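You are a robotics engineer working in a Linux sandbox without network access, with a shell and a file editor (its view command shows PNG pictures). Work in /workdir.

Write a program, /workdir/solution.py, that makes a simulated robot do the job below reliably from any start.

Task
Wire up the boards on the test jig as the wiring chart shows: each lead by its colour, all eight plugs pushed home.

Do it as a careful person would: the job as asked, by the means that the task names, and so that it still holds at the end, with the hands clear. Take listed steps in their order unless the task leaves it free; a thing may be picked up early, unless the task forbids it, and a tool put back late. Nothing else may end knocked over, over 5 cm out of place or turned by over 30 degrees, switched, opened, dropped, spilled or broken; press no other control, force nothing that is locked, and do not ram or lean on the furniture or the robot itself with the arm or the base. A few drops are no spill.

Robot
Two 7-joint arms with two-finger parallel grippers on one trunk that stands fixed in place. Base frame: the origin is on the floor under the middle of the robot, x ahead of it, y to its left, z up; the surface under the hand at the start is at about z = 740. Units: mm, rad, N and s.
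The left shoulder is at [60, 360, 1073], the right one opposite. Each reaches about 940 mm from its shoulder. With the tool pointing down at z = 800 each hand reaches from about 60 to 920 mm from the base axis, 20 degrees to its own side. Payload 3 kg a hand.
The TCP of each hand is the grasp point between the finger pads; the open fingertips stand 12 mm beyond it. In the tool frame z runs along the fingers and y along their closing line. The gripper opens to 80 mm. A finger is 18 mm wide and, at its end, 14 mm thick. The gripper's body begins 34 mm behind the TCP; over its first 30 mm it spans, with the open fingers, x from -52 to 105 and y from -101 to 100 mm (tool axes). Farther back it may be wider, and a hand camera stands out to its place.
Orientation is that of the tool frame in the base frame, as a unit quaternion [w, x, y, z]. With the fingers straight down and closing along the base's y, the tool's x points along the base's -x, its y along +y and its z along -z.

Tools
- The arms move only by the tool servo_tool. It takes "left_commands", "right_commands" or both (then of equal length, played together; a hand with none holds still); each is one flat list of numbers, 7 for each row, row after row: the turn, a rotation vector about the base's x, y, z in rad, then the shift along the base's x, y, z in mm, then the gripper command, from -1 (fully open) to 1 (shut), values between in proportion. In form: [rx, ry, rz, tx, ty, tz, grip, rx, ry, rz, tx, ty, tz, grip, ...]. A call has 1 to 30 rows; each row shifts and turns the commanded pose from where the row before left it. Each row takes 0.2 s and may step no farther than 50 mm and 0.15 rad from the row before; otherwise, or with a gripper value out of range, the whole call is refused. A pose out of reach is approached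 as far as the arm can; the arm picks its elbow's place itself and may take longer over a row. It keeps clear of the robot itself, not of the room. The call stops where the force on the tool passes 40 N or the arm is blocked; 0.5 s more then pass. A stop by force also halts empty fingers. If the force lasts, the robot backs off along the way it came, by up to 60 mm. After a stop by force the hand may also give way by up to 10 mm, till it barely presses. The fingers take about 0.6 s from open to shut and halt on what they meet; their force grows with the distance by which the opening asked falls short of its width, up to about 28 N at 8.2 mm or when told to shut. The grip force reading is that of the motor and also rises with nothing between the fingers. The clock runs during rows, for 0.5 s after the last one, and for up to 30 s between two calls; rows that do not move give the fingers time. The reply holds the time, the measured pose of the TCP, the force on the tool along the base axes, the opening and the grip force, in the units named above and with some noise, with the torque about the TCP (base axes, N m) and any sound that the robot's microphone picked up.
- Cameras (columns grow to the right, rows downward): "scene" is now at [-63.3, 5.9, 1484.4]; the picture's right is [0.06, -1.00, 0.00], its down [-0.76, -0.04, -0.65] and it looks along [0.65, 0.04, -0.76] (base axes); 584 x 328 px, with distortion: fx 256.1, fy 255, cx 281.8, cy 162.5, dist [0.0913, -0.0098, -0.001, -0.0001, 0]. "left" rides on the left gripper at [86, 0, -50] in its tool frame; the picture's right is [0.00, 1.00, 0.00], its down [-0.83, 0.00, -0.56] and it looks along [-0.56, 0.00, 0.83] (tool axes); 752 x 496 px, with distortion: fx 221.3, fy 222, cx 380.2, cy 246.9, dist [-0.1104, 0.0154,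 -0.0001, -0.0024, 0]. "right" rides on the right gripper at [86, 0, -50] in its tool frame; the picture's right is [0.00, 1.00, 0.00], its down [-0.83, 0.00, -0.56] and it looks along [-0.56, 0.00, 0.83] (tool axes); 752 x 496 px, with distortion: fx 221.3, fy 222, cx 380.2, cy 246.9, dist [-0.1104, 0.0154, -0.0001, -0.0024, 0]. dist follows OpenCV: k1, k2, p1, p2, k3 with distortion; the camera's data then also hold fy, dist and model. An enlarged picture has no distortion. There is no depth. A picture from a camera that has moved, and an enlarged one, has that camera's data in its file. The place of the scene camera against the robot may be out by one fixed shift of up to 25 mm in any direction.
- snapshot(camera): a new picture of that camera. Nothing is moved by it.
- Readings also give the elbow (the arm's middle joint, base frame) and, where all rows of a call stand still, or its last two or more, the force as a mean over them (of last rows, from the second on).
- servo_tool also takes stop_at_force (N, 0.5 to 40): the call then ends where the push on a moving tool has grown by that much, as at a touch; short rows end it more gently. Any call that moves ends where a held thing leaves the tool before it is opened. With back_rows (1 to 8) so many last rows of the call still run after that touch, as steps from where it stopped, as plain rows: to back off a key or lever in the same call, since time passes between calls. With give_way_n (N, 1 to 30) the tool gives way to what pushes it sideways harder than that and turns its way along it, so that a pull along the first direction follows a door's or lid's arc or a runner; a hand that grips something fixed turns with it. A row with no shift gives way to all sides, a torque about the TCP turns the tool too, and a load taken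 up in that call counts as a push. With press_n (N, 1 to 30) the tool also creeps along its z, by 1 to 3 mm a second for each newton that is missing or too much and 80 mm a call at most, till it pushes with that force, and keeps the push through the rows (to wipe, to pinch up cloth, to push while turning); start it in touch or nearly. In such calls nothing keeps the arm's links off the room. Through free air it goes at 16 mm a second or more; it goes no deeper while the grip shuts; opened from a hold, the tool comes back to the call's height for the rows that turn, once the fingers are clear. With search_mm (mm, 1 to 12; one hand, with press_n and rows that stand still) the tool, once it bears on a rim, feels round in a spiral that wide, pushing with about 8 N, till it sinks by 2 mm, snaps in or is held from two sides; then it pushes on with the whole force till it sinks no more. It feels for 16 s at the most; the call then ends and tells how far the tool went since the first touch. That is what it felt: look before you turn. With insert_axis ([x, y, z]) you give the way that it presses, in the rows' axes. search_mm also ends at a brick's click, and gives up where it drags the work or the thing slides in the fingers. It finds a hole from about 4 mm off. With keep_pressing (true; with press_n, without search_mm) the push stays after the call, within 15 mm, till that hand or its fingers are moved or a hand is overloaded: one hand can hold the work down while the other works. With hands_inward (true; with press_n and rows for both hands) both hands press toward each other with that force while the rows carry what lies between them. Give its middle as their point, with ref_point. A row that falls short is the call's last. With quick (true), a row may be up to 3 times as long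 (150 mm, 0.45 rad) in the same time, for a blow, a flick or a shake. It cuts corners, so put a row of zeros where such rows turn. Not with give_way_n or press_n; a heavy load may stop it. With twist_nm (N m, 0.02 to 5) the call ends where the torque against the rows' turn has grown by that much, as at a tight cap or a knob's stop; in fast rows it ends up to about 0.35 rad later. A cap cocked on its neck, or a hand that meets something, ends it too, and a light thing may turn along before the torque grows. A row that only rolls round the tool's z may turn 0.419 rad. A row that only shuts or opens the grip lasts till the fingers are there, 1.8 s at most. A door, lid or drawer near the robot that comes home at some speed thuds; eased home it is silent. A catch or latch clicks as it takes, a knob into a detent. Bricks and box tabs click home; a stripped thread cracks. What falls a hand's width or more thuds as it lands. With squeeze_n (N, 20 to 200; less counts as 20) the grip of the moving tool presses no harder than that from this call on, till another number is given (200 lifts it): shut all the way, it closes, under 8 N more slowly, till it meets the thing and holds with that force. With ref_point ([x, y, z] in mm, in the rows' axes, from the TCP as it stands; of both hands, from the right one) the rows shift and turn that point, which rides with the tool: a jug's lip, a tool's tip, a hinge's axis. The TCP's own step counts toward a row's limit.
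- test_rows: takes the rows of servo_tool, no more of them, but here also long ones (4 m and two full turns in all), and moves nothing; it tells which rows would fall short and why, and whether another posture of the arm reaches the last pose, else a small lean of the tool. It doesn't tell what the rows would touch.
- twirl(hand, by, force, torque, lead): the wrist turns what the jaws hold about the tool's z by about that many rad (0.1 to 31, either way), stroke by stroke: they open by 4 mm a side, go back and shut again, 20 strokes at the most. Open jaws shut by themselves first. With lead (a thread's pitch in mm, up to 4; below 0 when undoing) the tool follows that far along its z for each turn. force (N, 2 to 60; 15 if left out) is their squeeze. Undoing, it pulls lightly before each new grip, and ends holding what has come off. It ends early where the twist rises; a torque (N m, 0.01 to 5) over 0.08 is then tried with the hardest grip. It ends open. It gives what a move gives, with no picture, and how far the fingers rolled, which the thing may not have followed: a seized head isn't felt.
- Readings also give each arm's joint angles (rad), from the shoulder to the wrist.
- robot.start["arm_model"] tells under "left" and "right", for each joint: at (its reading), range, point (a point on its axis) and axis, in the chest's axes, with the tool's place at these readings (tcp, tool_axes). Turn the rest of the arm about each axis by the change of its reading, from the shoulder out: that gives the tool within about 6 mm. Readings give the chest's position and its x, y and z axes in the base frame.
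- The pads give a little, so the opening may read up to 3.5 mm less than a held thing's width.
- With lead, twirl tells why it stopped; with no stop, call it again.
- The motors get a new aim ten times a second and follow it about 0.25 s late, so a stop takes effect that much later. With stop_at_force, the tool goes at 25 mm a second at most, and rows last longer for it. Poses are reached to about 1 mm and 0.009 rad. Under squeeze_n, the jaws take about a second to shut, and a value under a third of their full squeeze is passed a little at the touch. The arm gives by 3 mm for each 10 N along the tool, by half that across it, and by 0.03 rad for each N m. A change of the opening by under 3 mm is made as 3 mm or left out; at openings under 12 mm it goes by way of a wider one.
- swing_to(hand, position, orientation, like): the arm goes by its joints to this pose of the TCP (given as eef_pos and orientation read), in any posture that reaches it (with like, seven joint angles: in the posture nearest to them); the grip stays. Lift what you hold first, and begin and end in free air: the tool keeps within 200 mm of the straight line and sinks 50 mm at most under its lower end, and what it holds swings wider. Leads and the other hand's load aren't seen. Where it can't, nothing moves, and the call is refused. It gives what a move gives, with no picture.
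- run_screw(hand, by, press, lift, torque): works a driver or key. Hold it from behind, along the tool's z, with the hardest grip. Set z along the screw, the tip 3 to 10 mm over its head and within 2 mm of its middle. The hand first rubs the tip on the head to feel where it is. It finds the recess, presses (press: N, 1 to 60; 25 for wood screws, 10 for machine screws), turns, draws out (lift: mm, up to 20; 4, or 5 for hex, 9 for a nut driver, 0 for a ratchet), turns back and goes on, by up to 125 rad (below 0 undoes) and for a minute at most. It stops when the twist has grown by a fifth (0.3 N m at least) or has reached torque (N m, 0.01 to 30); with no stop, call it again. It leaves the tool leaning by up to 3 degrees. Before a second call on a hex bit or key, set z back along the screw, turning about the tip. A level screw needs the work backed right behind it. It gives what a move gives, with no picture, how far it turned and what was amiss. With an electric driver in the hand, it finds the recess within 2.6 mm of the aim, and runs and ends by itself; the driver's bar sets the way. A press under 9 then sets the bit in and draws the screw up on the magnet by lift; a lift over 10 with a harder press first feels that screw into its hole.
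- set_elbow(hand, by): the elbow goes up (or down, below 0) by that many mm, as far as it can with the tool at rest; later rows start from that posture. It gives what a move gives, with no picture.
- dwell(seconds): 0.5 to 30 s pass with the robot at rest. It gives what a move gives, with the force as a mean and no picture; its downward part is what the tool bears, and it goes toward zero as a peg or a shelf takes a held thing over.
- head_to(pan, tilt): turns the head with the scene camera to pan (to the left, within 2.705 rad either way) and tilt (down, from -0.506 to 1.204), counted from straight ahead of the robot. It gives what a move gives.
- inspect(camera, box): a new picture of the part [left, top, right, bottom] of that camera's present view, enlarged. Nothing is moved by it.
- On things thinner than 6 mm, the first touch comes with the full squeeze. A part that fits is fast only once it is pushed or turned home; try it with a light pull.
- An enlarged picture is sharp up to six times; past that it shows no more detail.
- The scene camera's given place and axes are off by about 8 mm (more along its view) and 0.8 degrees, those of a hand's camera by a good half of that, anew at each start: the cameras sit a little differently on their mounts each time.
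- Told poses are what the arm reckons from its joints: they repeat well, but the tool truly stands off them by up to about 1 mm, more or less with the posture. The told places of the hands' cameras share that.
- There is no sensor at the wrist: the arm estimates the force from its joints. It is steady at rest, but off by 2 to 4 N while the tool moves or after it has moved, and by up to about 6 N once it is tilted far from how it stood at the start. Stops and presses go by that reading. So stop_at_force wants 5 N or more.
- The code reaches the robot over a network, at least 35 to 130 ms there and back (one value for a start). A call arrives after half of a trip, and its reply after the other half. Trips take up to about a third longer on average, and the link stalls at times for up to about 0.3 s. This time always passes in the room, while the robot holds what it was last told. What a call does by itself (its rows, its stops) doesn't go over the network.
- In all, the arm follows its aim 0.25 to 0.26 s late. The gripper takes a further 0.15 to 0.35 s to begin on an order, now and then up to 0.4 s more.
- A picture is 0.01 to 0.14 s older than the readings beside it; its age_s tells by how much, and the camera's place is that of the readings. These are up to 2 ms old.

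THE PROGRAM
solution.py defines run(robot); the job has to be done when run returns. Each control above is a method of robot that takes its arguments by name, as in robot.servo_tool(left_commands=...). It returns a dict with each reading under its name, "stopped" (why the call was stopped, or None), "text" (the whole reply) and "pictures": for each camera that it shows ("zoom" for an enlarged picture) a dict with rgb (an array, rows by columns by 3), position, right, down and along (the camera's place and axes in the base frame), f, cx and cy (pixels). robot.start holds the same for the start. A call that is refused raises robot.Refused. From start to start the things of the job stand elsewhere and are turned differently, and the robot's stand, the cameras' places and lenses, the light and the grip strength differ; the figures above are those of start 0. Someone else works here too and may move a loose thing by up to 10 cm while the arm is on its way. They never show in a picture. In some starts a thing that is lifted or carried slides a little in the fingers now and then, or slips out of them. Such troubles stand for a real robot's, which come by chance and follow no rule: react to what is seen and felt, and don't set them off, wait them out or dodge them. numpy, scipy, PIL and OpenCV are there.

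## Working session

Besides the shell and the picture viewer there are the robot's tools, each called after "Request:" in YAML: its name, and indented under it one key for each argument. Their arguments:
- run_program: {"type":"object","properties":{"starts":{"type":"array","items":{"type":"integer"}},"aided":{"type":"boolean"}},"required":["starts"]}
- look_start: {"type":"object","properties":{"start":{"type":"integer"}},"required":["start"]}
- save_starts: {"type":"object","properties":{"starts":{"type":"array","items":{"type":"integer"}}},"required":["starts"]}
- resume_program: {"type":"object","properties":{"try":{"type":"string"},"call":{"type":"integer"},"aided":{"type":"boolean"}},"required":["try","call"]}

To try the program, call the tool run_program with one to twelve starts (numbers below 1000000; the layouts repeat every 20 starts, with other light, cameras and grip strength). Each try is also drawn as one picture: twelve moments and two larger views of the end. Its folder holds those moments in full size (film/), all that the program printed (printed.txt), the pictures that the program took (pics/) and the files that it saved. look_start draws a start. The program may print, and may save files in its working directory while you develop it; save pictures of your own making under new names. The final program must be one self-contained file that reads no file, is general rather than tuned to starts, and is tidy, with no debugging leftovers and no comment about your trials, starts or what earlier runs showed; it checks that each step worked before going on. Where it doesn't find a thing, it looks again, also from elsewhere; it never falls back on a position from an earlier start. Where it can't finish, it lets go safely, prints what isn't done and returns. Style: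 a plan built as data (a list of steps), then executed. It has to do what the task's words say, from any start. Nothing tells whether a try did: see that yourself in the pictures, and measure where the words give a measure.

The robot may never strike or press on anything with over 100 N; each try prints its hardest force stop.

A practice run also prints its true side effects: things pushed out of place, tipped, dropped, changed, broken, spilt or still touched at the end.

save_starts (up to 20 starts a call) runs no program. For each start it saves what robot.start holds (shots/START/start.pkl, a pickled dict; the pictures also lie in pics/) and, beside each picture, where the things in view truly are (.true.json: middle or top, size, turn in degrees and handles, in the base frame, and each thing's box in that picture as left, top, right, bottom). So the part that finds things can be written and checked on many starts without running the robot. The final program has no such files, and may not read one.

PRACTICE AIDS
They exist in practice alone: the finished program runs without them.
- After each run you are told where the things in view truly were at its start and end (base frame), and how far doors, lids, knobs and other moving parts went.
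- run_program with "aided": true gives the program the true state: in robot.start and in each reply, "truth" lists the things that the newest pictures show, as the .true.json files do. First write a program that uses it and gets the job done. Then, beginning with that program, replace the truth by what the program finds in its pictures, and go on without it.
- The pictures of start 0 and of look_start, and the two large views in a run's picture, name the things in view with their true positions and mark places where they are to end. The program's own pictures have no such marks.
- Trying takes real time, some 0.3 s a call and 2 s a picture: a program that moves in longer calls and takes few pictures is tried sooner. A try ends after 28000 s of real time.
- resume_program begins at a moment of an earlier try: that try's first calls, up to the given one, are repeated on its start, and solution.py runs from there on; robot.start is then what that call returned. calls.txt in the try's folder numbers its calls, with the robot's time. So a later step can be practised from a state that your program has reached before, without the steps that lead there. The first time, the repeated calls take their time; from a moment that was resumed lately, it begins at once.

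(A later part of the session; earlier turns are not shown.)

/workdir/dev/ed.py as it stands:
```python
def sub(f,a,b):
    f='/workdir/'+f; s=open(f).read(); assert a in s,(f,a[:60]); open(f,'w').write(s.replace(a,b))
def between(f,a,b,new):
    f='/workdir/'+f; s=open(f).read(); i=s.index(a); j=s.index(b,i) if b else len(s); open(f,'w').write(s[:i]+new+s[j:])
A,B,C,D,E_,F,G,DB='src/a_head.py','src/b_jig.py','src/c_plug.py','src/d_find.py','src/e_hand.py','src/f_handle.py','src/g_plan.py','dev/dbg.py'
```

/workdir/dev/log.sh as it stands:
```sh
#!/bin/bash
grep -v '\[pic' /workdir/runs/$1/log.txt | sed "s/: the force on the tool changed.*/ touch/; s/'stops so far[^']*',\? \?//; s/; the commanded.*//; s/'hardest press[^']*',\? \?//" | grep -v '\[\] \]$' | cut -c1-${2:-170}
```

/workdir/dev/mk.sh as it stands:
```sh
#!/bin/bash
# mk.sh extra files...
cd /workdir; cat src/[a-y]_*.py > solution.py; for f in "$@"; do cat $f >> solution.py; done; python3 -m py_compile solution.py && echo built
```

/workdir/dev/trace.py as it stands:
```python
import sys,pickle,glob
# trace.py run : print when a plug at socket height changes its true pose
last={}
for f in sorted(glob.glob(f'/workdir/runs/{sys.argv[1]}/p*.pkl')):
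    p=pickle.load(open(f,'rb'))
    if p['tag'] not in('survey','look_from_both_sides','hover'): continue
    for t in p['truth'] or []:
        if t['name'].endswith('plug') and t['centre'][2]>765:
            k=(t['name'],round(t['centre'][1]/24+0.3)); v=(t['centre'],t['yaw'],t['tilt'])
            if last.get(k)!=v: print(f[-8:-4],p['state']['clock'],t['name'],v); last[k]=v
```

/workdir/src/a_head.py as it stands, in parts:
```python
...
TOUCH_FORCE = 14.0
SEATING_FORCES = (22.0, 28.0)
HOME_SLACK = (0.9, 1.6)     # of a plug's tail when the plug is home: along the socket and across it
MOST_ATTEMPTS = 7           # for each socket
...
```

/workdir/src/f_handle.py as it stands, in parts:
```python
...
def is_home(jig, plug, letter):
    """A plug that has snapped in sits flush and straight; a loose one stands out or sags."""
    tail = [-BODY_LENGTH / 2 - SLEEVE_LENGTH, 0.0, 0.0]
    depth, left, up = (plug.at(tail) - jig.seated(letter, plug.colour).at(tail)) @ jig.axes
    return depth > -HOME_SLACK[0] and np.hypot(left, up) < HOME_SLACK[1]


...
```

Request:
run_program:
  starts: [12,18,4,8,9,10,11,14]
  aided: true

```text
start 12: the program ran to its end; ended at 412 s after 271 calls; force stops 0; side effects: none; picture: runs/019_start12/film.png
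truly, at the start (base frame, mm): yellow lead middle [621.0, 193.0, 743.0]; yellow plug middle [680.0, 279.0, 747.0], turned -54.0 degrees; yellow plug middle [722.0, 222.0, 747.0], turned -54.0 degrees; orange lead middle [595.0, 157.0, 744.0]; orange plug middle [700.0, 174.0, 747.0], turned -101.0 degrees; orange plug middle [683.0, 103.0, 747.0], turned -97.0 degrees; blue lead middle [639.0, -71.0, 743.0]; blue plug middle [724.0, -9.0, 747.0], turned -74.0 degrees; blue plug middle [744.0, -78.0, 747.0], turned -74.0 degrees; green lead middle [601.0, -171.0, 743.0]; green plug middle [707.0, -184.0, 747.0], turned -117.0 degrees; green plug middle [675.0, -249.0, 747.0], turned -117.0 degrees
truly, at the end (base frame, mm): yellow lead middle [689.0, 263.0, 758.0]; yellow plug middle [784.0, 324.0, 772.0], turned -90.0 degrees; yellow plug middle [785.0, 204.0, 772.0], turned -90.0 degrees; orange lead middle [687.0, 125.0, 758.0]; orange plug middle [784.0, 154.0, 773.0], turned -90.0 degrees; orange plug middle [784.0, 96.0, 773.0], turned -90.0 degrees; blue lead middle [707.0, -121.0, 759.0]; blue plug middle [784.0, -48.0, 772.0], turned -90.0 degrees; blue plug middle [784.0, -121.0, 772.0], turned -90.0 degrees; green lead middle [703.0, -113.0, 760.0]; green plug middle [787.0, 0.0, 772.0], turned -89.0 degrees; green plug middle [787.0, -211.0, 772.0], turned -91.0 degrees; cloth middle [699.0, -526.0, 760.0], its own corners [[607.0, -492.0, 753.0], [644.0, -540.0, 741.0], [755.0, -621.0, 743.0], [700.0, -452.0, 741.0]], 23% lying open
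Taking stock again: the fingers met something over the orange plug
All eight plugs are home.
J H G K E D D C A ?A ?C ?D ?E ?G ?H ?J ?K | t 408.6 pics 92 elbow 375.0

start 18: the program ran to its end; ended at 577 s after 384 calls; force stops 0; side effects: none; picture: runs/019_start18/film.png
truly, at the start (base frame, mm): yellow lead middle [546.0, 281.0, 743.0]; yellow plug middle [641.0, 326.0, 747.0], turned -84.0 degrees; yellow plug middle [649.0, 255.0, 747.0], turned -84.0 degrees; orange lead middle [552.0, 61.0, 743.0]; orange plug middle [649.0, 101.0, 747.0], turned -88.0 degrees; orange plug middle [653.0, 29.0, 747.0], turned -88.0 degrees; blue lead middle [546.0, -32.0, 743.0]; blue plug middle [650.0, -17.0, 747.0], turned -102.0 degrees; blue plug middle [636.0, -87.0, 747.0], turned -102.0 degrees; green lead middle [500.0, -194.0, 743.0]; green plug middle [605.0, -174.0, 747.0], turned -99.0 degrees; green plug middle [594.0, -245.0, 747.0], turned -99.0 degrees; cloth middle [599.0, -576.0, 760.0], its own corners [[507.0, -542.0, 753.0], [544.0, -590.0, 741.0], [655.0, -671.0, 743.0], [600.0, -502.0, 741.0]], 23% lying open; wiring chart middle [891.0, 57.0, 873.0], turned -90.0 degrees
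truly, at the end (base frame, mm): yellow lead middle [589.0, 213.0, 757.0]; yellow plug middle [685.0, 274.0, 772.0], turned -90.0 degrees; yellow plug middle [685.0, 154.0, 772.0], turned -90.0 degrees; orange lead middle [587.0, 75.0, 758.0]; orange plug middle [685.0, 104.0, 772.0], turned -90.0 degrees; orange plug middle [685.0, 46.0, 772.0], turned -90.0 degrees; blue lead middle [587.0, -136.0, 758.0]; blue plug middle [684.0, -98.0, 773.0], turned -90.0 degrees; blue plug middle [684.0, -171.0, 772.0], turned -90.0 degrees; green lead middle [601.0, -156.0, 763.0]; green plug middle [687.0, -50.0, 772.0], turned -89.0 degrees; green plug middle [687.0, -261.0, 772.0], turned -90.0 degrees; cloth middle [599.0, -576.0, 760.0], its own corners [[507.0, -542.0, 753.0], [544.0, -590.0, 741.0], [655.0, -671.0, 743.0], [600.0, -502.0, 741.0]], 23% lying open
All eight plugs are home.
~G J H E D C A G K ?K ?J ?H ?G ?E POP ?A POP ?A ?C ?D ?E ?G ?H POP ?K ?J ?H ?G ?E ?D ?C ?A | t 574.1 pics 131 elbow 370.1

start 4: the program ran to its end; ended at 674 s after 464 calls; force stops 0; side effects: none; picture: runs/019_start4/film.png
truly, at the start (base frame, mm): yellow lead middle [387.0, 217.0, 743.0]; yellow plug middle [460.0, 293.0, 747.0], turned -64.0 degrees; yellow plug middle [492.0, 228.0, 747.0], turned -64.0 degrees; orange lead middle [438.0, 65.0, 743.0]; orange plug middle [532.0, 113.0, 747.0], turned -83.0 degrees; orange plug middle [541.0, 42.0, 747.0], turned -83.0 degrees; blue lead middle [443.0, -41.0, 743.0]; blue plug middle [537.0, 1.0, 747.0], turned -82.0 degrees; blue plug middle [546.0, -70.0, 747.0], turned -82.0 degrees; green lead middle [293.0, -94.0, 741.0]; green plug middle [399.0, -81.0, 747.0], turned -102.0 degrees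; green plug middle [384.0, -152.0, 747.0], turned -102.0 degrees; cloth middle [499.0, -526.0, 760.0], its own corners [[407.0, -492.0, 753.0], [444.0, -541.0, 741.0], [555.0, -621.0, 743.0], [500.0, -452.0, 741.0]], 23% lying open; wiring chart middle [801.0, 38.0, 873.0], turned -91.0 degrees
truly, at the end (base frame, mm): yellow lead middle [489.0, 264.0, 757.0]; yellow plug middle [584.0, 324.0, 772.0], turned -90.0 degrees; yellow plug middle [585.0, 204.0, 772.0], turned -90.0 degrees; orange lead middle [487.0, 126.0, 758.0]; orange plug middle [585.0, 154.0, 772.0], turned -90.0 degrees; orange plug middle [585.0, 96.0, 772.0], turned -90.0 degrees; blue lead middle [488.0, -77.0, 757.0]; blue plug middle [584.0, -48.0, 772.0], turned -90.0 degrees; blue plug middle [584.0, -121.0, 772.0], turned -90.0 degrees; green lead middle [501.0, -107.0, 763.0]; green plug middle [587.0, 0.0, 772.0], turned -89.0 degrees; green plug middle [587.0, -211.0, 772.0], turned -90.0 degrees; cloth middle [499.0, -526.0, 760.0], its own corners [[407.0, -492.0, 753.0], [444.0, -541.0, 741.0], [555.0, -621.0, 743.0], [500.0, -452.0, 741.0]], 23% lying open
All eight plugs are home.
~G J H pull H A C D E K G ?K ?J POP ?K ?J ?H ?G ?E POP ?A ?C ?D ?E POP ?A ?C POP ?A ?C ?D ?E POP ?A ?C ?D ?E ?G ?H ?J ?K | t 672.7 pics 156 elbow 363.9

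start 8: the program ran to its end; ended at 426 s after 275 calls; force stops 0; side effects: none; picture: runs/019_start8/film.png
truly, at the start (base frame, mm): yellow lead middle [440.0, 248.0, 743.0]; yellow plug middle [545.0, 263.0, 747.0], turned -102.0 degrees; yellow plug middle [530.0, 192.0, 747.0], turned -102.0 degrees; orange lead middle [537.0, 9.0, 743.0]; orange plug middle [608.0, 86.0, 747.0], turned -62.0 degrees; orange plug middle [642.0, 23.0, 747.0], turned -62.0 degrees; blue lead middle [552.0, -123.0, 743.0]; blue plug middle [644.0, -70.0, 747.0], turned -80.0 degrees; blue plug middle [656.0, -141.0, 747.0], turned -80.0 degrees; green lead middle [531.0, -287.0, 743.0]; green plug middle [601.0, -206.0, 747.0], turned -60.0 degrees; green plug middle [636.0, -268.0, 747.0], turned -60.0 degrees; cloth middle [599.0, -576.0, 760.0], its own corners [[507.0, -542.0, 753.0], [544.0, -590.0, 741.0], [655.0, -671.0, 743.0], [600.0, -502.0, 741.0]], 23% lying open
truly, at the end (base frame, mm): yellow lead middle [589.0, 214.0, 758.0]; yellow plug middle [684.0, 274.0, 773.0], turned -90.0 degrees; yellow plug middle [684.0, 154.0, 772.0], turned -90.0 degrees; orange lead middle [587.0, 75.0, 758.0]; orange plug middle [685.0, 104.0, 772.0], turned -90.0 degrees; orange plug middle [685.0, 46.0, 772.0], turned -90.0 degrees; blue lead middle [587.0, -135.0, 757.0]; blue plug middle [684.0, -98.0, 772.0], turned -90.0 degrees; blue plug middle [685.0, -171.0, 772.0], turned -90.0 degrees; green lead middle [602.0, -156.0, 763.0]; green plug middle [687.0, -50.0, 772.0], turned -90.0 degrees; green plug middle [687.0, -261.0, 772.0], turned -90.0 degrees; cloth middle [599.0, -576.0, 760.0], its own corners [[507.0, -542.0, 753.0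], [544.0, -590.0, 741.0], [655.0, -671.0, 743.0], [600.0, -502.0, 741.0]], 23% lying open
All eight plugs are home.
~G J H D E C A G K ?K ?J ?H ?G ?E ?D ?C ?A | t 423.6 pics 92 elbow 361.2

start 9: the program ran to its end; ended at 518 s after 346 calls; force stops 0; side effects: none; picture: runs/019_start9/film.png
truly, at the start (base frame, mm): yellow lead middle [482.0, 308.0, 743.0]; yellow plug middle [581.0, 273.0, 747.0], turned -129.0 degrees; yellow plug middle [536.0, 217.0, 747.0], turned -129.0 degrees; orange lead middle [555.0, 143.0, 743.0]; orange plug middle [656.0, 173.0, 747.0], turned -93.0 degrees; orange plug middle [651.0, 101.0, 747.0], turned -93.0 degrees; blue lead middle [520.0, 50.0, 743.0]; blue plug middle [623.0, 30.0, 747.0], turned -121.0 degrees; blue plug middle [586.0, -32.0, 747.0], turned -121.0 degrees; green lead middle [457.0, -150.0, 743.0]; green plug middle [553.0, -102.0, 747.0], turned -83.0 degrees; green plug middle [562.0, -174.0, 747.0], turned -83.0 degrees
truly, at the end (base frame, mm): yellow lead middle [589.0, 263.0, 758.0]; yellow plug middle [685.0, 324.0, 772.0], turned -90.0 degrees; yellow plug middle [685.0, 203.0, 772.0], turned -90.0 degrees; orange lead middle [587.0, 126.0, 758.0]; orange plug middle [685.0, 154.0, 773.0], turned -90.0 degrees; orange plug middle [684.0, 96.0, 772.0], turned -91.0 degrees; blue lead middle [587.0, -85.0, 757.0]; blue plug middle [684.0, -48.0, 772.0], turned -90.0 degrees; blue plug middle [684.0, -122.0, 772.0], turned -90.0 degrees; green lead middle [601.0, -106.0, 763.0]; green plug middle [687.0, -1.0, 772.0], turned -90.0 degrees; green plug middle [687.0, -211.0, 772.0], turned -91.0 degrees; cloth middle [599.0, -526.0, 760.0], its own corners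 [[507.0, -492.0, 753.0], [543.0, -541.0, 741.0], [655.0, -622.0, 743.0], [599.0, -452.0, 741.0]], 23% lying open
All eight plugs are home.
~G J H E D C A G pull G K ?K ?J ?H ?G ?E ?D ?C ?A POP ?A ?C ?D ?E ?G ?H ?J ?K | t 515.7 pics 118 elbow 375.9

start 10: the program ran to its end; ended at 579 s after 368 calls; force stops 0; side effects: none; picture: runs/019_start10/film.png
truly, at the start (base frame, mm): yellow lead middle [454.0, 268.0, 743.0]; yellow plug middle [559.0, 262.0, 747.0], turned -113.0 degrees; yellow plug middle [531.0, 196.0, 747.0], turned -113.0 degrees; orange lead middle [538.0, 83.0, 743.0]; orange plug middle [634.0, 125.0, 747.0], turned -87.0 degrees; orange plug middle [638.0, 53.0, 747.0], turned -87.0 degrees; blue lead middle [522.0, -122.0, 743.0]; blue plug middle [589.0, -49.0, 747.0], turned -54.0 degrees; blue plug middle [631.0, -107.0, 747.0], turned -54.0 degrees; green lead middle [427.0, -201.0, 743.0]; green plug middle [529.0, -168.0, 747.0], turned -91.0 degrees; green plug middle [527.0, -240.0, 747.0], turned -91.0 degrees; cloth middle [599.0, -576.0, 760.0], its own corners [[507.0, -542.0, 753.0], [544.0, -590.0, 741.0], [655.0, -671.0, 743.0], [600.0, -502.0, 741.0]], 23% lying open; wiring chart middle [900.0, 81.0, 873.0], turned -90.0 degrees
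truly, at the end (base frame, mm): yellow lead middle [589.0, 214.0, 758.0]; yellow plug middle [685.0, 274.0, 772.0], turned -90.0 degrees; yellow plug middle [685.0, 154.0, 772.0], turned -90.0 degrees; orange lead middle [587.0, 76.0, 758.0]; orange plug middle [685.0, 104.0, 772.0], turned -90.0 degrees; orange plug middle [685.0, 46.0, 772.0], turned -90.0 degrees; blue lead middle [589.0, -120.0, 757.0]; blue plug middle [684.0, -98.0, 772.0], turned -90.0 degrees; blue plug middle [684.0, -171.0, 772.0], turned -90.0 degrees; green lead middle [602.0, -156.0, 763.0]; green plug middle [687.0, -50.0, 772.0], turned -90.0 degrees; green plug middle [687.0, -261.0, 772.0], turned -90.0 degrees; cloth middle [599.0, -576.0, 760.0], its own corners [[507.0, -542.0, 753.0], [544.0, -590.0, 741.0], [655.0, -671.0, 743.0], [600.0, -502.0, 741.0]], 23% lying open
All eight plugs are home.
~G J H E D C A K G ?K ?J ?H ?G ?E POP ?A POP ?A ?C POP ?A ?C ?D ?E ?G ?H ?J ?K | t 576.8 pics 123 elbow 341.9

start 11: the program ran to its end; ended at 806 s after 511 calls; force stops 0; side effects: none; picture: runs/019_start11/film.png
truly, at the start (base frame, mm): yellow lead middle [475.0, 169.0, 744.0]; yellow plug middle [549.0, 244.0, 747.0], turned -64.0 degrees; yellow plug middle [579.0, 179.0, 747.0], turned -65.0 degrees; orange lead middle [557.0, 177.0, 743.0]; orange plug middle [651.0, 224.0, 747.0], turned -84.0 degrees; orange plug middle [659.0, 152.0, 747.0], turned -84.0 degrees; blue lead middle [537.0, -11.0, 743.0]; blue plug middle [642.0, -20.0, 747.0], turned -115.0 degrees; blue plug middle [611.0, -85.0, 747.0], turned -115.0 degrees; green lead middle [539.0, -190.0, 743.0]; green plug middle [646.0, -187.0, 747.0], turned -108.0 degrees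; green plug middle [624.0, -255.0, 747.0], turned -108.0 degrees; wiring chart middle [898.0, 16.0, 873.0], turned -90.0 degrees
truly, at the end (base frame, mm): yellow lead middle [589.0, 214.0, 758.0]; yellow plug middle [685.0, 273.0, 772.0], turned -90.0 degrees; yellow plug middle [685.0, 154.0, 772.0], turned -91.0 degrees; orange lead middle [623.0, 111.0, 758.0]; orange plug middle [685.0, 103.0, 772.0], turned -90.0 degrees; orange plug middle [685.0, 46.0, 772.0], turned -91.0 degrees; blue lead middle [587.0, -134.0, 757.0]; blue plug middle [684.0, -99.0, 772.0], turned -90.0 degrees; blue plug middle [684.0, -172.0, 772.0], turned -90.0 degrees; green lead middle [601.0, -156.0, 763.0]; green plug middle [687.0, -51.0, 772.0], turned -89.0 degrees; green plug middle [687.0, -261.0, 772.0], turned -91.0 degrees; cloth middle [599.0, -576.0, 760.0], its own corners [[507.0, -542.0, 753.0], [543.0, -591.0, 741.0], [655.0, -672.0, 743.0], [599.0, -502.0, 741.0]], 23% lying open
Taking stock again: the yellow plug did not go into C
All eight plugs are home.
~G J H E D C miss miss miss miss C pull G K C A ?A ?C ?D POP ?A ?C POP ?A ?C ?D POP ?A ?C ?D ?E ?G ?H ?J POP ?K ?J POP ?K ?J ?H ?G ?E ?D ?C ?A | t 803.1 pics 169 elbow 373.0

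start 14: the program ran to its end; ended at 412 s after 275 calls; force stops 0; side effects: none; picture: runs/019_start14/film.png
truly, at the start (base frame, mm): yellow lead middle [548.0, 239.0, 743.0]; yellow plug middle [641.0, 290.0, 747.0], turned -81.0 degrees; yellow plug middle [652.0, 219.0, 747.0], turned -81.0 degrees; orange lead middle [566.0, 120.0, 743.0]; orange plug middle [668.0, 94.0, 747.0], turned -124.0 degrees; orange plug middle [628.0, 34.0, 747.0], turned -124.0 degrees; blue lead middle [534.0, -85.0, 743.0]; blue plug middle [636.0, -59.0, 747.0], turned -96.0 degrees; blue plug middle [629.0, -131.0, 747.0], turned -96.0 degrees; green lead middle [509.0, -256.0, 743.0]; green plug middle [597.0, -195.0, 747.0], turned -74.0 degrees; green plug middle [616.0, -264.0, 747.0], turned -74.0 degrees
truly, at the end (base frame, mm): yellow lead middle [639.0, 213.0, 757.0]; yellow plug middle [735.0, 274.0, 772.0], turned -90.0 degrees; yellow plug middle [735.0, 154.0, 772.0], turned -90.0 degrees; orange lead middle [637.0, 76.0, 757.0]; orange plug middle [735.0, 104.0, 772.0], turned -90.0 degrees; orange plug middle [735.0, 46.0, 772.0], turned -90.0 degrees; blue lead middle [637.0, -135.0, 757.0]; blue plug middle [734.0, -98.0, 772.0], turned -90.0 degrees; blue plug middle [734.0, -171.0, 772.0], turned -90.0 degrees; green lead middle [651.0, -156.0, 763.0]; green plug middle [737.0, -50.0, 772.0], turned -90.0 degrees; green plug middle [737.0, -261.0, 772.0], turned -90.0 degrees; cloth middle [649.0, -576.0, 760.0], its own corners [[557.0, -542.0, 753.0], [594.0, -590.0, 741.0], [705.0, -671.0, 743.0], [650.0, -502.0, 741.0]], 23% lying open
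All eight plugs are home.
~G J H D E C A G K ?K ?J ?H ?G ?E ?D ?C ?A | t 409.2 pics 92 elbow 373.1
```

```bash
cd /workdir/dev; for s in 18 4 10 11; do echo == $s; grep "False_" ../runs/019_start$s/log.txt | tr -d '\n' | sed 's/ *socket//g; s/(array//g; s/, np.False_)//g'; echo; done; for s in 18 10; do grep "push\|went since" ../runs/019_start$s/log.txt | sed "s/'stopped.*//; s/the .* tool went since the first touch//" | cut -c1-140 | head -26; done
```

```text
== 18
 E ([ 0.1, -1.3,  1.1]) A ([0.4, 0.7, 2. ]) H ([ 0.1, -0.1,  1.6])
== 4
 J ([-0.4, -0.6,  1.5]) E ([ 0.2, -0.3,  2. ]) E ([-0. , -0.2,  1.8]) C ([-0.3,  0.7,  1.6]) E ([-0.3, -1.2,  2.3])
== 10
 E ([-0.3, -0.4,  1.7]) A ([ 0.2, -1.4,  1.7]) C ([ 0.1, -1. ,  1.5])
== 11
 D ([-2.4, -0.3, -0.5]) C ([-0. , -0.1,  2. ]) D ([-0.1,  1.9,  0.5]) J ([-0.1, -0.1,  1.6]) J ([ 0. , -0.2,  1.9])
  [call 69 right [684.1, -171.2, 780.3] F [-3.3, 1.2, -0.5] open 20.2 [': [6.9, 0.1, 0.4]', 'heard: snap', 
    push True blue [ 8.9 -0.4 -0.1]
  [call 92 right [683.8, -97.9, 783.2] F [-2.5, 0.3, -0.2] open 20.2 [': [7.3, -0.3, 0.5]', 'heard: snap', 
    push True blue [ 8.7  0.2 -0.3]
  [call 116 left [683.7, 45.4, 778.6] F [-1.3, 1.4, 0.0] open 13.3 [': [7.5, -0.7, 0.5]', 'heard: snap', 
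    push True orange [9.4 0.4 0.3]
  [call 140 left [683.8, 104.3, 778.6] F [-1.0, -0.9, 1.2] open 13.3 [': [7.1, 0.2, 0.3]', 'heard: snap', 
    push True orange [9.7 0.4 0.4]
  [call 163 left [683.9, 154.2, 778.1] F [-2.6, 0.5, 1.3] open 13.3 [': [7.2, 0.1, 0.4]', 'heard: snap', 
    push True yellow [10.   0.3  0.4]
  [call 186 left [683.5, 274.7, 779.4] F [-2.9, -0.2, -0.6] open 13.3 [': [7.4, 0.5, 1.0]', 'heard: snap', 
    push True yellow [9.9 0.2 0.2]
  [call 210 right [684.1, -50.1, 779.7] F [-4.3, -0.8, 0.1] open 13.1 [': [9.9, 0.2, 0.3]', 'heard: snap', 
    push True green [14.4 -0.2  0.4]
  [call 233 right [683.4, -261.1, 779.1] F [-4.7, 0.0, -1.9] open 13.3 [': [9.6, -0.1, 0.4]', 'heard: snap', 
    push True green [13.8 -0.4  0.4]
  [call 274 left [683.4, 46.1, 779.0] F [-0.8, -0.8, -0.9] open 13.3 [': [7.0, 0.2, 0.3]', 'heard: snap', 
    push True orange [ 9.4 -0.   0.1]
  [call 298 left [683.0, 274.3, 778.7] F [-1.6, -0.4, 0.8] open 13.3 [': [7.5, 0.1, 0.4]', 'heard: snap', 
    push True yellow [ 9.7 -0.2  0.5]
  [call 343 right [682.7, -98.0, 780.7] F [-2.2, -0.4, 0.5] open 20.2 [': [6.9, -0.3, 0.5]', 'heard: snap', 
    push True blue [9.  0.3 0.1]
  [call 69 right [682.4, -171.9, 778.7] F [-2.1, 0.3, 0.7] open 20.2 [': [7.1, 0.6, 0.3]', 'heard: snap', 
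    push True blue [ 8.4 -0.1 -0. ]
  [call 92 right [683.1, -98.3, 778.8] F [-2.4, 0.8, -0.4] open 20.2 [': [6.8, 0.3, 0.3]', 'heard: snap', 
    push True blue [8.3 0.2 0.3]
  [call 116 left [679.9, 45.3, 780.5] F [-1.1, 0.8, 1.5] open 13.1 [': [3.8, -0.6, 0.8]', 
  [call 117 left [683.9, 45.8, 780.7] F [-2.2, -0.1, 1.1] open 13.1 [': [3.8, 0.5, 0.2]', 'heard: snap', 
    push True orange [9.5 0.3 0.2]
  [call 141 left [683.7, 104.2, 779.7] F [-1.3, -0.2, -0.4] open 13.1 [': [7.8, -0.1, 0.6]', 'heard: snap', 
    push True orange [ 9.9 -0.2  0.8]
  [call 164 left [683.9, 153.7, 780.6] F [-2.5, 0.9, -0.8] open 13.0 [': [7.0, -0.4, 0.8]', 'heard: snap', 
    push True yellow [ 9.8 -0.   0.5]
  [call 187 left [682.9, 273.7, 779.8] F [-2.2, 0.3, -0.6] open 13.2 [': [7.6, -0.6, 0.8]', 'heard: snap', 
    push True yellow [9.5 0.5 0.5]
  [call 212 right [683.1, -261.4, 779.5] F [-2.4, 0.9, 0.8] open 13.0 [': [10.1, -0.1, 0.6]', 'heard: snap', 
    push True green [13.5  0.1  0.6]
  [call 235 right [683.3, -50.5, 778.0] F [-1.9, 0.8, 0.6] open 13.2 [': [9.4, 0.2, 0.3]', 'heard: snap', 
    push True green [13.4 -0.1  0.8]
  [call 276 left [682.8, 46.3, 779.2] F [-1.4, -0.5, 0.4] open 13.2 [': [7.6, 0.0, 0.3]', 'heard: snap', 
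    push True orange [9.4 0.1 0. ]
  [call 300 left [683.0, 274.2, 779.4] F [-0.3, 0.2, -0.9] open 13.2 [': [7.4, 0.1, 0.3]', 'heard: snap', 
    push True yellow [ 9.8 -0.2  0.4]
  [call 327 left [683.4, 154.3, 780.4] F [-0.8, -0.6, -0.5] open 13.0 [': [7.4, 0.1, 0.3]', 'heard: snap', 
    push True yellow [10.   0.1  0.1]
```

```bash
cd /workdir/dev; ./log.sh 019_start11 200 | awk '/STEP plug_in C/{n++} n==1' | grep -v "fit\|swing" | sed "s/'stopped.*//; s/the .* tool went since the first touch//" | head -40; grep -n "STEP plug_in C" -A12 ../runs/019_start11/log.txt | grep pic | head; ./log.sh 019_start12 200 | grep -B6 "met something" | cut -c1-200
```

```text
STEP plug_in C left yellow [601.5 106.  747.2] y3 p0 None call 144
    hover yellow [601.2 105.7 747.7] y3 p-2 [17.  16.8 15.2 16.1 15.9 14.3 15.7 13.9 14.7 12.8 15.4 14.5] True
    took (2.5, 10.0) 0.0 [603.1 106.1 757.8] 13.0
    held [ -1.7   0.1 -10.3] pitch -1.6
    hole off [ 0. -0.  0.]
    held [ -1.6   0.2 -10.1] pitch -1.2
    lined up [-5.  -0.7 -0.5]
  [call 162 left [676.6, 147.9, 779.5] F [-7.9, -3.6, 1.0] open 13.0 [': [4.9, -4.8, -2.3]'] ]
    push False yellow [-0.4 -5.4 -3.1]
    held [ -1.9  -0.  -10. ] pitch -1.7
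    hole off [ 0.  -0.1 -0.1]
    held [ -1.8  -0.1 -10.4] pitch -0.8
    lined up [-4.3 -1.4 -0.5]
  [call 170 left [677.7, 150.1, 780.0] F [-6.0, -2.2, 0.2] open 13.0 [': [2.6, -1.7, -1.9]'] ]
    push False yellow [ 0.6 -3.7 -2.6]
    held [ -1.7   0.1 -10.1] pitch -0.4
    hole off [-0.   0.1  0.1]
    held [-1.8  0.  -9.9] pitch -0.6
    lined up [-4.2 -0.1 -0.5]
  [call 178 left [679.4, 154.1, 783.0] F [-7.2, 0.0, 1.9] open 13.0 [': [3.0, 1.4, 1.8]', 
  [call 179 left [682.1, 154.8, 783.8] F [-3.7, 0.2, 2.3] open 13.0 [': [2.9, 0.8, 0.9]', 
    push False yellow [ 4.2 -0.4  0.2]
    held [ -1.7  -0.1 -10.1] pitch -0.3
    hole off [ 0.  -0.1  0.2]
    held [-1.8 -0.  -9.9] pitch -0.0
    lined up [-3.8  0.3 -0.1]
  [call 187 left [684.3, 154.0, 783.1] F [2.0, 0.6, -0.6] open 13.0 [': [6.3, 0.4, 0.6]', 
  [call 188 left [685.5, 153.9, 783.7] F [0.1, 0.9, -1.4] open 13.0 [': [1.0, 0.0, 0.4]', 
    push False yellow [ 7.6 -0.1  0.2]
## Taking stock again: the yellow plug did not go into C
  [call 191 left [648.5, 154.2, 758.3] F [0.2, 0.4, 1.7] open 13.0 [
  survey DEHJ {'A': ([-141.0, 249.0], 51), 'C': ([-55.0, 148.0], 14), 'G': ([-212.0, -208.0], 23), 'K': ([-151.0, -259.0], 23)}
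  plan plCl plAl plGr plKr maAl maCl maDl maEl maGr maHr maJr maKr
122-  [pic 49 left look_from_both_sides call 146 t 234.7]
123-  [pic 50 left look_from_both_sides call 148 t 236.4]
125-  [pic 51 left hover call 150 t 239.2]
128-  [pic 52 left sight_held call 157 t 252.2]
132-  [pic 53 left sight_held call 159 t 254.8]
177-  [pic 62 left look_from_both_sides call 198 t 367.0]
178-  [pic 63 left look_from_both_sides call 200 t 368.7]
180-  [pic 64 left hover call 202 t 370.8]
184-  [pic 65 left survey call 213 t 388.8]
185-  [pic 66 left survey call 214 t 388.8]
  survey EHJGK {'A': ([-119.0, 224.0], 37), 'C': ([-77.0, 166.0], 36), 'D': ([-82.0, 129.0], 26)}
  plan plDl plCl plAl maAl maCl maDl maEl maGr maHr maJr maKr
STEP plug_in D left orange [717.7 184.6 747.1] y26 p-0 None call 152
    fit orange [717.6 184.4 746.9] y26 p0 1.00
    hover orange [717.8 184.5 747. ] y26 p0 [1.2 1.  5.  0.  0.  2.8 1.  1.  0.  0.  1.  1. ] False
  [call 161 left [716.9, 183.3, 766.3] F [-1.5, -2.4, 2.7] open 20.2 ['stopped in row 2 (left hand) touch
## Taking stock again: the fingers met something over the orange plug
```

```bash
cd /workdir/dev; python3 - <<'E'
exec(open('ed.py').read())
sub(A,'SEATING_FORCES = (22.0, 28.0)','SEATING_FORCES = (22.0, 28.0, 28.0)')
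sub(A,'HOME_SLACK = (0.9, 1.6) ','HOME_SLACK = (0.9, 3.2) ')
sub(F,'"""A plug that has snapped in sits flush and straight; a loose one stands out or sags."""','"""A plug that is home sits flush against its socket, though it has a little play sideways."""')
E
./mk.sh dev/dbg.py
```

```text
built
```

Request:
run_program:
  starts: [15,16,17,19,26,31,27,33]
  aided: true

```text
start 15: the program ran to its end; ended at 400 s after 273 calls; force stops 0; side effects: none; picture: runs/020_start15/film.png
truly, at the start (base frame, mm): yellow lead middle [533.0, 265.0, 743.0]; yellow plug middle [636.0, 288.0, 747.0], turned -97.0 degrees; yellow plug middle [627.0, 217.0, 747.0], turned -97.0 degrees; orange lead middle [473.0, 112.0, 743.0]; orange plug middle [577.0, 96.0, 747.0], turned -119.0 degrees; orange plug middle [543.0, 33.0, 747.0], turned -119.0 degrees; blue lead middle [467.0, -50.0, 743.0]; blue plug middle [569.0, -23.0, 747.0], turned -96.0 degrees; blue plug middle [562.0, -95.0, 747.0], turned -96.0 degrees; green lead middle [516.0, -194.0, 743.0]; green plug middle [610.0, -143.0, 747.0], turned -81.0 degrees; green plug middle [621.0, -214.0, 747.0], turned -81.0 degrees
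truly, at the end (base frame, mm): yellow lead middle [589.0, 213.0, 758.0]; yellow plug middle [685.0, 274.0, 773.0], turned -90.0 degrees; yellow plug middle [685.0, 154.0, 772.0], turned -90.0 degrees; orange lead middle [587.0, 74.0, 758.0]; orange plug middle [685.0, 103.0, 773.0], turned -90.0 degrees; orange plug middle [685.0, 46.0, 772.0], turned -90.0 degrees; blue lead middle [587.0, -134.0, 758.0]; blue plug middle [684.0, -98.0, 772.0], turned -90.0 degrees; blue plug middle [684.0, -171.0, 772.0], turned -90.0 degrees; green lead middle [603.0, -156.0, 757.0]; green plug middle [687.0, -51.0, 772.0], turned -90.0 degrees; green plug middle [687.0, -261.0, 772.0], turned -90.0 degrees; cloth middle [599.0, -576.0, 760.0], its own corners [[507.0, -542.0, 753.0], [543.0, -591.0, 741.0], [655.0, -672.0, 743.0], [599.0, -502.0, 741.0]], 23% lying open
All eight plugs are home.
~J G K E D C A H J ?K ?J ?H ?G ?E ?D ?C ?A | t 398.1 pics 92 elbow 361.1

start 16: the program ran to its end; ended at 557 s after 347 calls; force stops 0; side effects: none; picture: runs/020_start16/film.png
truly, at the start (base frame, mm): yellow lead middle [471.0, 123.0, 743.0]; yellow plug middle [575.0, 139.0, 747.0], turned -101.0 degrees; yellow plug middle [562.0, 73.0, 747.0], turned -97.0 degrees; orange lead middle [593.0, 115.0, 744.0]; orange plug middle [677.0, 190.0, 747.0], turned -104.0 degrees; orange plug middle [660.0, 120.0, 747.0], turned -102.0 degrees; blue lead middle [596.0, 7.0, 743.0]; blue plug middle [700.0, -9.0, 747.0], turned -119.0 degrees; blue plug middle [665.0, -72.0, 747.0], turned -119.0 degrees; green lead middle [547.0, -131.0, 743.0]; green plug middle [654.0, -132.0, 747.0], turned -110.0 degrees; green plug middle [630.0, -200.0, 747.0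], turned -110.0 degrees
truly, at the end (base frame, mm): yellow lead middle [660.0, 175.0, 759.0]; yellow plug middle [734.0, 273.0, 772.0], turned -89.0 degrees; yellow plug middle [734.0, 153.0, 772.0], turned -87.0 degrees; orange lead middle [649.0, 49.0, 753.0]; orange plug middle [734.0, 104.0, 771.0], turned -91.0 degrees; orange plug middle [734.0, 46.0, 773.0], turned -91.0 degrees; blue lead middle [637.0, -136.0, 756.0]; blue plug middle [734.0, -98.0, 772.0], turned -90.0 degrees; blue plug middle [734.0, -171.0, 772.0], turned -90.0 degrees; green lead middle [652.0, -155.0, 759.0]; green plug middle [737.0, -50.0, 772.0], turned -90.0 degrees; green plug middle [737.0, -261.0, 772.0], turned -90.0 degrees; cloth middle [649.0, -576.0, 760.0], its own corners [[557.0, -542.0, 753.0], [594.0, -590.0, 741.0], [705.0, -671.0, 743.0], [650.0, -502.0, 741.0]], 23% lying open
All eight plugs are home.
~G ~K J H ~D ~E A pull C A D E G K ?K ?J ?H ?G ?E ?D ?C ?A | t 554.6 pics 112 elbow 372.0

start 17: the program ran to its end; ended at 447 s after 278 calls; force stops 0; side effects: none; picture: runs/020_start17/film.png
truly, at the start (base frame, mm): yellow lead middle [473.0, 266.0, 743.0]; yellow plug middle [573.0, 296.0, 747.0], turned -93.0 degrees; yellow plug middle [569.0, 224.0, 747.0], turned -93.0 degrees; orange lead middle [454.0, 12.0, 743.0]; orange plug middle [538.0, 76.0, 747.0], turned -73.0 degrees; orange plug middle [560.0, 7.0, 747.0], turned -72.0 degrees; blue lead middle [544.0, 16.0, 743.0]; blue plug middle [647.0, -3.0, 747.0], turned -121.0 degrees; blue plug middle [611.0, -65.0, 747.0], turned -121.0 degrees; green lead middle [446.0, -221.0, 743.0]; green plug middle [546.0, -182.0, 747.0], turned -88.0 degrees;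 green plug middle [548.0, -254.0, 747.0], turned -88.0 degrees; wiring chart middle [893.0, -23.0, 873.0], turned -90.0 degrees
truly, at the end (base frame, mm): yellow lead middle [589.0, 213.0, 757.0]; yellow plug middle [685.0, 274.0, 772.0], turned -90.0 degrees; yellow plug middle [685.0, 154.0, 772.0], turned -90.0 degrees; orange lead middle [587.0, 74.0, 758.0]; orange plug middle [685.0, 104.0, 772.0], turned -90.0 degrees; orange plug middle [684.0, 46.0, 773.0], turned -90.0 degrees; blue lead middle [587.0, -135.0, 756.0]; blue plug middle [684.0, -98.0, 771.0], turned -90.0 degrees; blue plug middle [684.0, -171.0, 772.0], turned -90.0 degrees; green lead middle [602.0, -156.0, 762.0]; green plug middle [687.0, -50.0, 772.0], turned -90.0 degrees; green plug middle [687.0, -261.0, 772.0], turned -90.0 degrees; cloth middle [599.0, -576.0, 760.0], its own corners [[507.0, -542.0, 753.0], [544.0, -590.0, 741.0], [655.0, -671.0, 743.0], [600.0, -502.0, 741.0]], 23% lying open
All eight plugs are home.
~G J H E D C A G K ?K ?J ?H ?G ?E ?D ?C ?A | t 444.3 pics 92 elbow 362.2

start 19: the program ran to its end; ended at 573 s after 319 calls; force stops 0; side effects: none; picture: runs/020_start19/film.png
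truly, at the start (base frame, mm): yellow lead middle [535.0, 153.0, 743.0]; yellow plug middle [600.0, 235.0, 747.0], turned -58.0 degrees; yellow plug middle [638.0, 174.0, 747.0], turned -58.0 degrees; orange lead middle [464.0, 30.0, 743.0]; orange plug middle [560.0, 74.0, 747.0], turned -86.0 degrees; orange plug middle [565.0, 2.0, 747.0], turned -86.0 degrees; blue lead middle [547.0, -41.0, 743.0]; blue plug middle [650.0, -8.0, 747.0], turned -97.0 degrees; blue plug middle [642.0, -80.0, 747.0], turned -97.0 degrees; green lead middle [498.0, -172.0, 743.0]; green plug middle [605.0, -178.0, 747.0], turned -113.0 degrees; green plug middle [577.0, -245.0, 747.0], turned -113.0 degrees
truly, at the end (base frame, mm): yellow lead middle [589.0, 215.0, 758.0]; yellow plug middle [684.0, 274.0, 773.0], turned -92.0 degrees; yellow plug middle [685.0, 154.0, 772.0], turned -90.0 degrees; orange lead middle [587.0, 75.0, 758.0]; orange plug middle [684.0, 104.0, 773.0], turned -90.0 degrees; orange plug middle [685.0, 46.0, 772.0], turned -90.0 degrees; blue lead middle [587.0, -139.0, 759.0]; blue plug middle [684.0, -98.0, 773.0], turned -90.0 degrees; blue plug middle [684.0, -171.0, 773.0], turned -90.0 degrees; green lead middle [602.0, -155.0, 757.0]; green plug middle [687.0, -50.0, 772.0], turned -89.0 degrees; green plug middle [687.0, -261.0, 772.0], turned -91.0 degrees; cloth middle [599.0, -576.0, 760.0], its own corners [[507.0, -542.0, 753.0], [544.0, -590.0, 741.0], [655.0, -671.0, 743.0], [600.0, -502.0, 741.0]], 23% lying open
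All eight plugs are home.
~J ~H G K A C D E J pull J H ?K ?J ?H ?G ?E ?D ?C ?A | t 570.2 pics 102 elbow 369.0

start 26: the program ran to its end; ended at 438 s after 291 calls; force stops 0; side effects: none; picture: runs/020_start26/film.png
truly, at the start (base frame, mm): yellow lead middle [506.0, 266.0, 743.0]; yellow plug middle [610.0, 281.0, 747.0], turned -102.0 degrees; yellow plug middle [596.0, 210.0, 747.0], turned -102.0 degrees; orange lead middle [492.0, 69.0, 743.0]; orange plug middle [570.0, 140.0, 747.0], turned -68.0 degrees; orange plug middle [598.0, 74.0, 747.0], turned -68.0 degrees; blue lead middle [494.0, -92.0, 743.0]; blue plug middle [583.0, -80.0, 747.0], turned -89.0 degrees; blue plug middle [584.0, -152.0, 747.0], turned -89.0 degrees; green lead middle [404.0, -122.0, 742.0]; green plug middle [504.0, -84.0, 747.0], turned -88.0 degrees; green plug middle [506.0, -156.0, 747.0], turned -88.0 degrees; wiring chart middle [898.0, 4.0, 873.0], turned -90.0 degrees
truly, at the end (base frame, mm): yellow lead middle [589.0, 213.0, 757.0]; yellow plug middle [685.0, 274.0, 772.0], turned -90.0 degrees; yellow plug middle [685.0, 154.0, 772.0], turned -90.0 degrees; orange lead middle [587.0, 76.0, 758.0]; orange plug middle [685.0, 104.0, 772.0], turned -90.0 degrees; orange plug middle [684.0, 46.0, 772.0], turned -91.0 degrees; blue lead middle [597.0, -110.0, 757.0]; blue plug middle [684.0, -99.0, 772.0], turned -90.0 degrees; blue plug middle [684.0, -171.0, 772.0], turned -90.0 degrees; green lead middle [602.0, -156.0, 762.0]; green plug middle [687.0, -51.0, 772.0], turned -90.0 degrees; green plug middle [687.0, -261.0, 772.0], turned -90.0 degrees; cloth middle [599.0, -576.0, 760.0], its own corners [[507.0, -542.0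, 753.0], [543.0, -591.0, 741.0], [655.0, -672.0, 743.0], [599.0, -502.0, 741.0]], 23% lying open
All eight plugs are home.
~K ~G J H E D C A G K ?K ?J ?H ?G ?E ?D ?C ?A | t 436.0 pics 97 elbow 390.0

start 31: the program ran to its end; ended at 552 s after 322 calls; force stops 0; side effects: none; picture: runs/020_start31/film.png
truly, at the start (base frame, mm): yellow lead middle [475.0, 169.0, 744.0]; yellow plug middle [549.0, 244.0, 747.0], turned -64.0 degrees; yellow plug middle [579.0, 179.0, 747.0], turned -65.0 degrees; orange lead middle [557.0, 177.0, 743.0]; orange plug middle [651.0, 224.0, 747.0], turned -84.0 degrees; orange plug middle [659.0, 152.0, 747.0], turned -84.0 degrees; blue lead middle [537.0, -11.0, 743.0]; blue plug middle [642.0, -20.0, 747.0], turned -115.0 degrees; blue plug middle [611.0, -85.0, 747.0], turned -115.0 degrees; green lead middle [539.0, -190.0, 743.0]; green plug middle [646.0, -187.0, 747.0], turned -108.0 degrees; green plug middle [624.0, -255.0, 747.0], turned -108.0 degrees
truly, at the end (base frame, mm): yellow lead middle [589.0, 212.0, 757.0]; yellow plug middle [685.0, 273.0, 772.0], turned -90.0 degrees; yellow plug middle [684.0, 153.0, 771.0], turned -89.0 degrees; orange lead middle [625.0, 119.0, 762.0]; orange plug middle [685.0, 103.0, 772.0], turned -90.0 degrees; orange plug middle [684.0, 46.0, 771.0], turned -90.0 degrees; blue lead middle [587.0, -135.0, 758.0]; blue plug middle [684.0, -98.0, 772.0], turned -90.0 degrees; blue plug middle [684.0, -171.0, 773.0], turned -90.0 degrees; green lead middle [601.0, -156.0, 763.0]; green plug middle [687.0, -51.0, 772.0], turned -90.0 degrees; green plug middle [687.0, -261.0, 772.0], turned -90.0 degrees; cloth middle [599.0, -576.0, 760.0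], its own corners [[507.0, -542.0, 753.0], [543.0, -591.0, 741.0], [655.0, -672.0, 743.0], [599.0, -502.0, 741.0]], 23% lying open
All eight plugs are home.
~G J H E D C miss miss POP A D G K ?K ?J ?H ?G ?E ?D ?C ?A | t 550.0 pics 105 elbow 365.2

start 27: the program ran to its end; ended at 466 s after 280 calls; force stops 0; side effects: none; picture: runs/020_start27/film.png
truly, at the start (base frame, mm): yellow lead middle [591.0, 201.0, 744.0]; yellow plug middle [664.0, 276.0, 747.0], turned -64.0 degrees; yellow plug middle [696.0, 211.0, 747.0], turned -64.0 degrees; orange lead middle [568.0, 150.0, 744.0]; orange plug middle [674.0, 156.0, 747.0], turned -106.0 degrees; orange plug middle [653.0, 87.0, 747.0], turned -106.0 degrees; blue lead middle [556.0, 10.0, 743.0]; blue plug middle [656.0, -21.0, 747.0], turned -127.0 degrees; blue plug middle [613.0, -78.0, 747.0], turned -127.0 degrees; green lead middle [489.0, -189.0, 743.0]; green plug middle [596.0, -179.0, 747.0], turned -105.0 degrees; green plug middle [577.0, -249.0, 747.0], turned -105.0 degrees; cloth middle [649.0, -576.0, 760.0], its own corners [[557.0, -542.0, 753.0], [594.0, -590.0, 741.0], [705.0, -671.0, 743.0], [650.0, -502.0, 741.0]], 23% lying open
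truly, at the end (base frame, mm): yellow lead middle [642.0, 197.0, 761.0]; yellow plug middle [734.0, 274.0, 773.0], turned -90.0 degrees; yellow plug middle [734.0, 154.0, 773.0], turned -91.0 degrees; orange lead middle [642.0, 99.0, 758.0]; orange plug middle [735.0, 104.0, 772.0], turned -90.0 degrees; orange plug middle [734.0, 46.0, 772.0], turned -91.0 degrees; blue lead middle [637.0, -136.0, 757.0]; blue plug middle [734.0, -98.0, 773.0], turned -90.0 degrees; blue plug middle [734.0, -171.0, 772.0], turned -90.0 degrees; green lead middle [651.0, -155.0, 763.0]; green plug middle [737.0, -50.0, 772.0], turned -90.0 degrees; green plug middle [737.0, -261.0, 772.0], turned -90.0 degrees; cloth middle [649.0, -576.0, 760.0], its own corners [[557.0, -542.0, 753.0], [594.0, -590.0, 741.0], [705.0, -671.0, 743.0], [650.0, -502.0, 741.0]], 23% lying open
All eight plugs are home.
~G J H E D C A G K ?K ?J ?H ?G ?E ?D ?C ?A | t 463.2 pics 92 elbow 371.8

start 33: the program ran to its end; ended at 401 s after 257 calls; force stops 0; side effects: none; picture: runs/020_start33/film.png
truly, at the start (base frame, mm): yellow lead middle [519.0, 208.0, 743.0]; yellow plug middle [623.0, 220.0, 747.0], turned -103.0 degrees; yellow plug middle [607.0, 150.0, 747.0], turned -103.0 degrees; orange lead middle [613.0, 51.0, 743.0]; orange plug middle [691.0, 121.0, 747.0], turned -68.0 degrees; orange plug middle [719.0, 55.0, 747.0], turned -68.0 degrees; blue lead middle [577.0, 15.0, 745.0]; blue plug middle [674.0, -20.0, 747.0], turned -132.0 degrees; blue plug middle [629.0, -78.0, 747.0], turned -129.0 degrees; green lead middle [646.0, -263.0, 743.0]; green plug middle [709.0, -177.0, 747.0], turned -56.0 degrees; green plug middle [749.0, -237.0, 747.0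], turned -56.0 degrees; cloth middle [699.0, -576.0, 760.0], its own corners [[607.0, -542.0, 753.0], [644.0, -590.0, 741.0], [755.0, -671.0, 743.0], [700.0, -502.0, 741.0]], 23% lying open
truly, at the end (base frame, mm): yellow lead middle [689.0, 212.0, 758.0]; yellow plug middle [784.0, 273.0, 772.0], turned -88.0 degrees; yellow plug middle [785.0, 154.0, 772.0], turned -90.0 degrees; orange lead middle [687.0, 75.0, 757.0]; orange plug middle [785.0, 104.0, 772.0], turned -90.0 degrees; orange plug middle [785.0, 46.0, 772.0], turned -90.0 degrees; blue lead middle [687.0, -135.0, 758.0]; blue plug middle [784.0, -98.0, 773.0], turned -90.0 degrees; blue plug middle [784.0, -171.0, 772.0], turned -90.0 degrees; green lead middle [703.0, -156.0, 758.0]; green plug middle [787.0, -50.0, 772.0], turned -90.0 degrees; green plug middle [787.0, -261.0, 772.0], turned -90.0 degrees; cloth middle [699.0, -576.0, 760.0], its own corners [[607.0, -542.0, 753.0], [644.0, -590.0, 741.0], [755.0, -671.0, 743.0], [700.0, -502.0, 741.0]], 23% lying open
All eight plugs are home.
G K J H E D C A ?A ?C ?D ?E ?G ?H ?J ?K | t 397.7 pics 87 elbow 375.1
```

```bash
cd /workdir/dev; python3 trace.py 020_start16 | grep "yellow\|orange"; ./log.sh 020_start16 150 | grep "STEP\|hover\|push\|socket\|lined" | sed -n 11,60p | cut -c1-140; grep "pic.*survey" ../runs/020_start16/log.txt | awk '{printf $2" "}'
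```

```text
p060 300.3 yellow plug ([734.0, 154.0, 773.0], -90.0, 88)
p067 338.2 yellow plug ([735.0, 274.0, 772.0], -90.0, 89)
p067 338.2 yellow plug ([734.0, 154.0, 773.0], -90.0, 89)
p074 375.4 yellow plug ([734.0, 273.0, 772.0], -89.0, 89)
p074 375.4 yellow plug ([734.0, 153.0, 772.0], -88.0, 90)
p074 375.4 orange plug ([734.0, 104.0, 773.0], -90.0, 88)
p081 424.9 yellow plug ([734.0, 273.0, 772.0], -89.0, 90)
p081 424.9 yellow plug ([734.0, 153.0, 772.0], -87.0, 91)
p081 424.9 orange plug ([734.0, 104.0, 771.0], -91.0, 92)
p081 424.9 orange plug ([734.0, 46.0, 773.0], -91.0, 87)
    lined up [-3.7  0.8  0. ]
    push True blue [ 8.8 -0.2  0.6]
STEP move_aside D left orange [676.7 190.3 746.3] y-13 p-0 [689.  216.2 746.7] call 116
    hover orange [677.7 190.2 746.5] y-14 p0 [0. 0. 0. 0. 0. 0. 0. 0. 0. 0. 1. 1.] False
STEP move_aside E left orange [675.4 126.8 746.5] y-22 p-0 [670.   66.4 746.7] call 134
    hover orange [675.2 126.5 746.6] y-23 p0 [0. 0. 0. 0. 0. 0. 0. 0. 0. 0. 1. 1.] False
STEP plug_in A left yellow [573.4 140.4 746.1] y-10 p1 None call 151
    hover yellow [573.7 140.2 746.4] y-11 p0 [4.3 5.5 2.9 3.4 4.5 1.9 4.5 1.4 3.6 0.5 1.  1. ] False
STEP plug_in C left yellow [564.   96.9 746.4] y4 p1 None call 169
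    hover yellow [564.5  97.  746.6] y4 p0 [1.  1.  1.  0.  0.  0.  1.9 3.3 0.  0.  2.5 0. ] True
    lined up [-3.5  0.4  0.6]
    push True yellow [9.9 0.1 0.3]
STEP plug_in A left yellow [584.3 246.5 746.2] y70 p-2 None call 192
    hover yellow [584.6 246.6 746.5] y70 p0 [0. 0. 0. 0. 0. 0. 0. 0. 0. 0. 0. 0.] False
    lined up [-3.2 -0.3  0.3]
    push True yellow [ 9.6 -0.2  0.4]
STEP plug_in D left orange [684.4 207.1 746.5] y-1 p-1 None call 215
    hover orange [684.9 207.1 746.5] y-2 p0 [0. 0. 0. 0. 0. 0. 0. 0. 0. 0. 1. 1.] False
    lined up [-3.6 -0.1 -0.1]
    push True orange [9.9 0.1 0.7]
STEP plug_in E left orange [670.1  76.8 746.6] y-21 p0 None call 238
    hover orange [670.1  77.1 746.8] y-21 p0 [1.  1.  1.  0.  0.1 0.  1.  1.  0.1 0.1 1.  1. ] False
    lined up [-3.  -0.3  0. ]
    push True orange [ 8.8 -0.4 -0.1]
STEP plug_in G right green [ 588.6 -149.4  746.7] y9 p-0 None call 264
    hover green [ 588.3 -149.1  746.4] y9 p-0 [ 1.   2.   1.   0.1  0.5  0.  30.8 29.6 27.7 27.   0.   0. ] True
    lined up [-3.2  0.1  0.1]
    push True green [13.9  0.   0.1]
STEP plug_in K right green [ 629.4 -249.8  746.3] y-57 p-2 None call 288
    hover green [ 628.8 -249.2  746.3] y-57 p-0 [0. 0. 0. 0. 0. 0. 0. 0. 0. 0. 0. 0.] False
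    lined up [-3.2 -0.2 -0.4]
    push True green [13.9  0.4  0.4]
STEP make_sure K right None None call 311
    socket K (array([-0.2, -0.1,  0.3]), np.True_)
STEP make_sure J right None None call 315
    socket J (array([ 0.2, -0. , -0.8]), np.True_)
STEP make_sure H right None None call 319
    socket H (array([ 0.1, -0.4, -0.5]), np.True_)
STEP make_sure G right None None call 323
    socket G (array([-0. , -0.5,  0.4]), np.True_)
STEP make_sure E left None None call 329
    socket E (array([-0.4,  1. ,  2.5]), np.True_)
STEP make_sure D left None None call 333
    socket D (array([-0.2,  0.6, -1. ]), np.True_)
STEP make_sure C left None None call 337
    socket C (array([-0.1, -2.3, -0.2]), np.True_)
STEP make_sure A left None None call 341
    socket A (array([ 0.1, -1. ,  0.6]), np.True_)
14 15 19 20 24 25 31 32 38 39 43 44 48 49 53 54 60 61 67 68 74 75 81 82 88 89 95 96 
```

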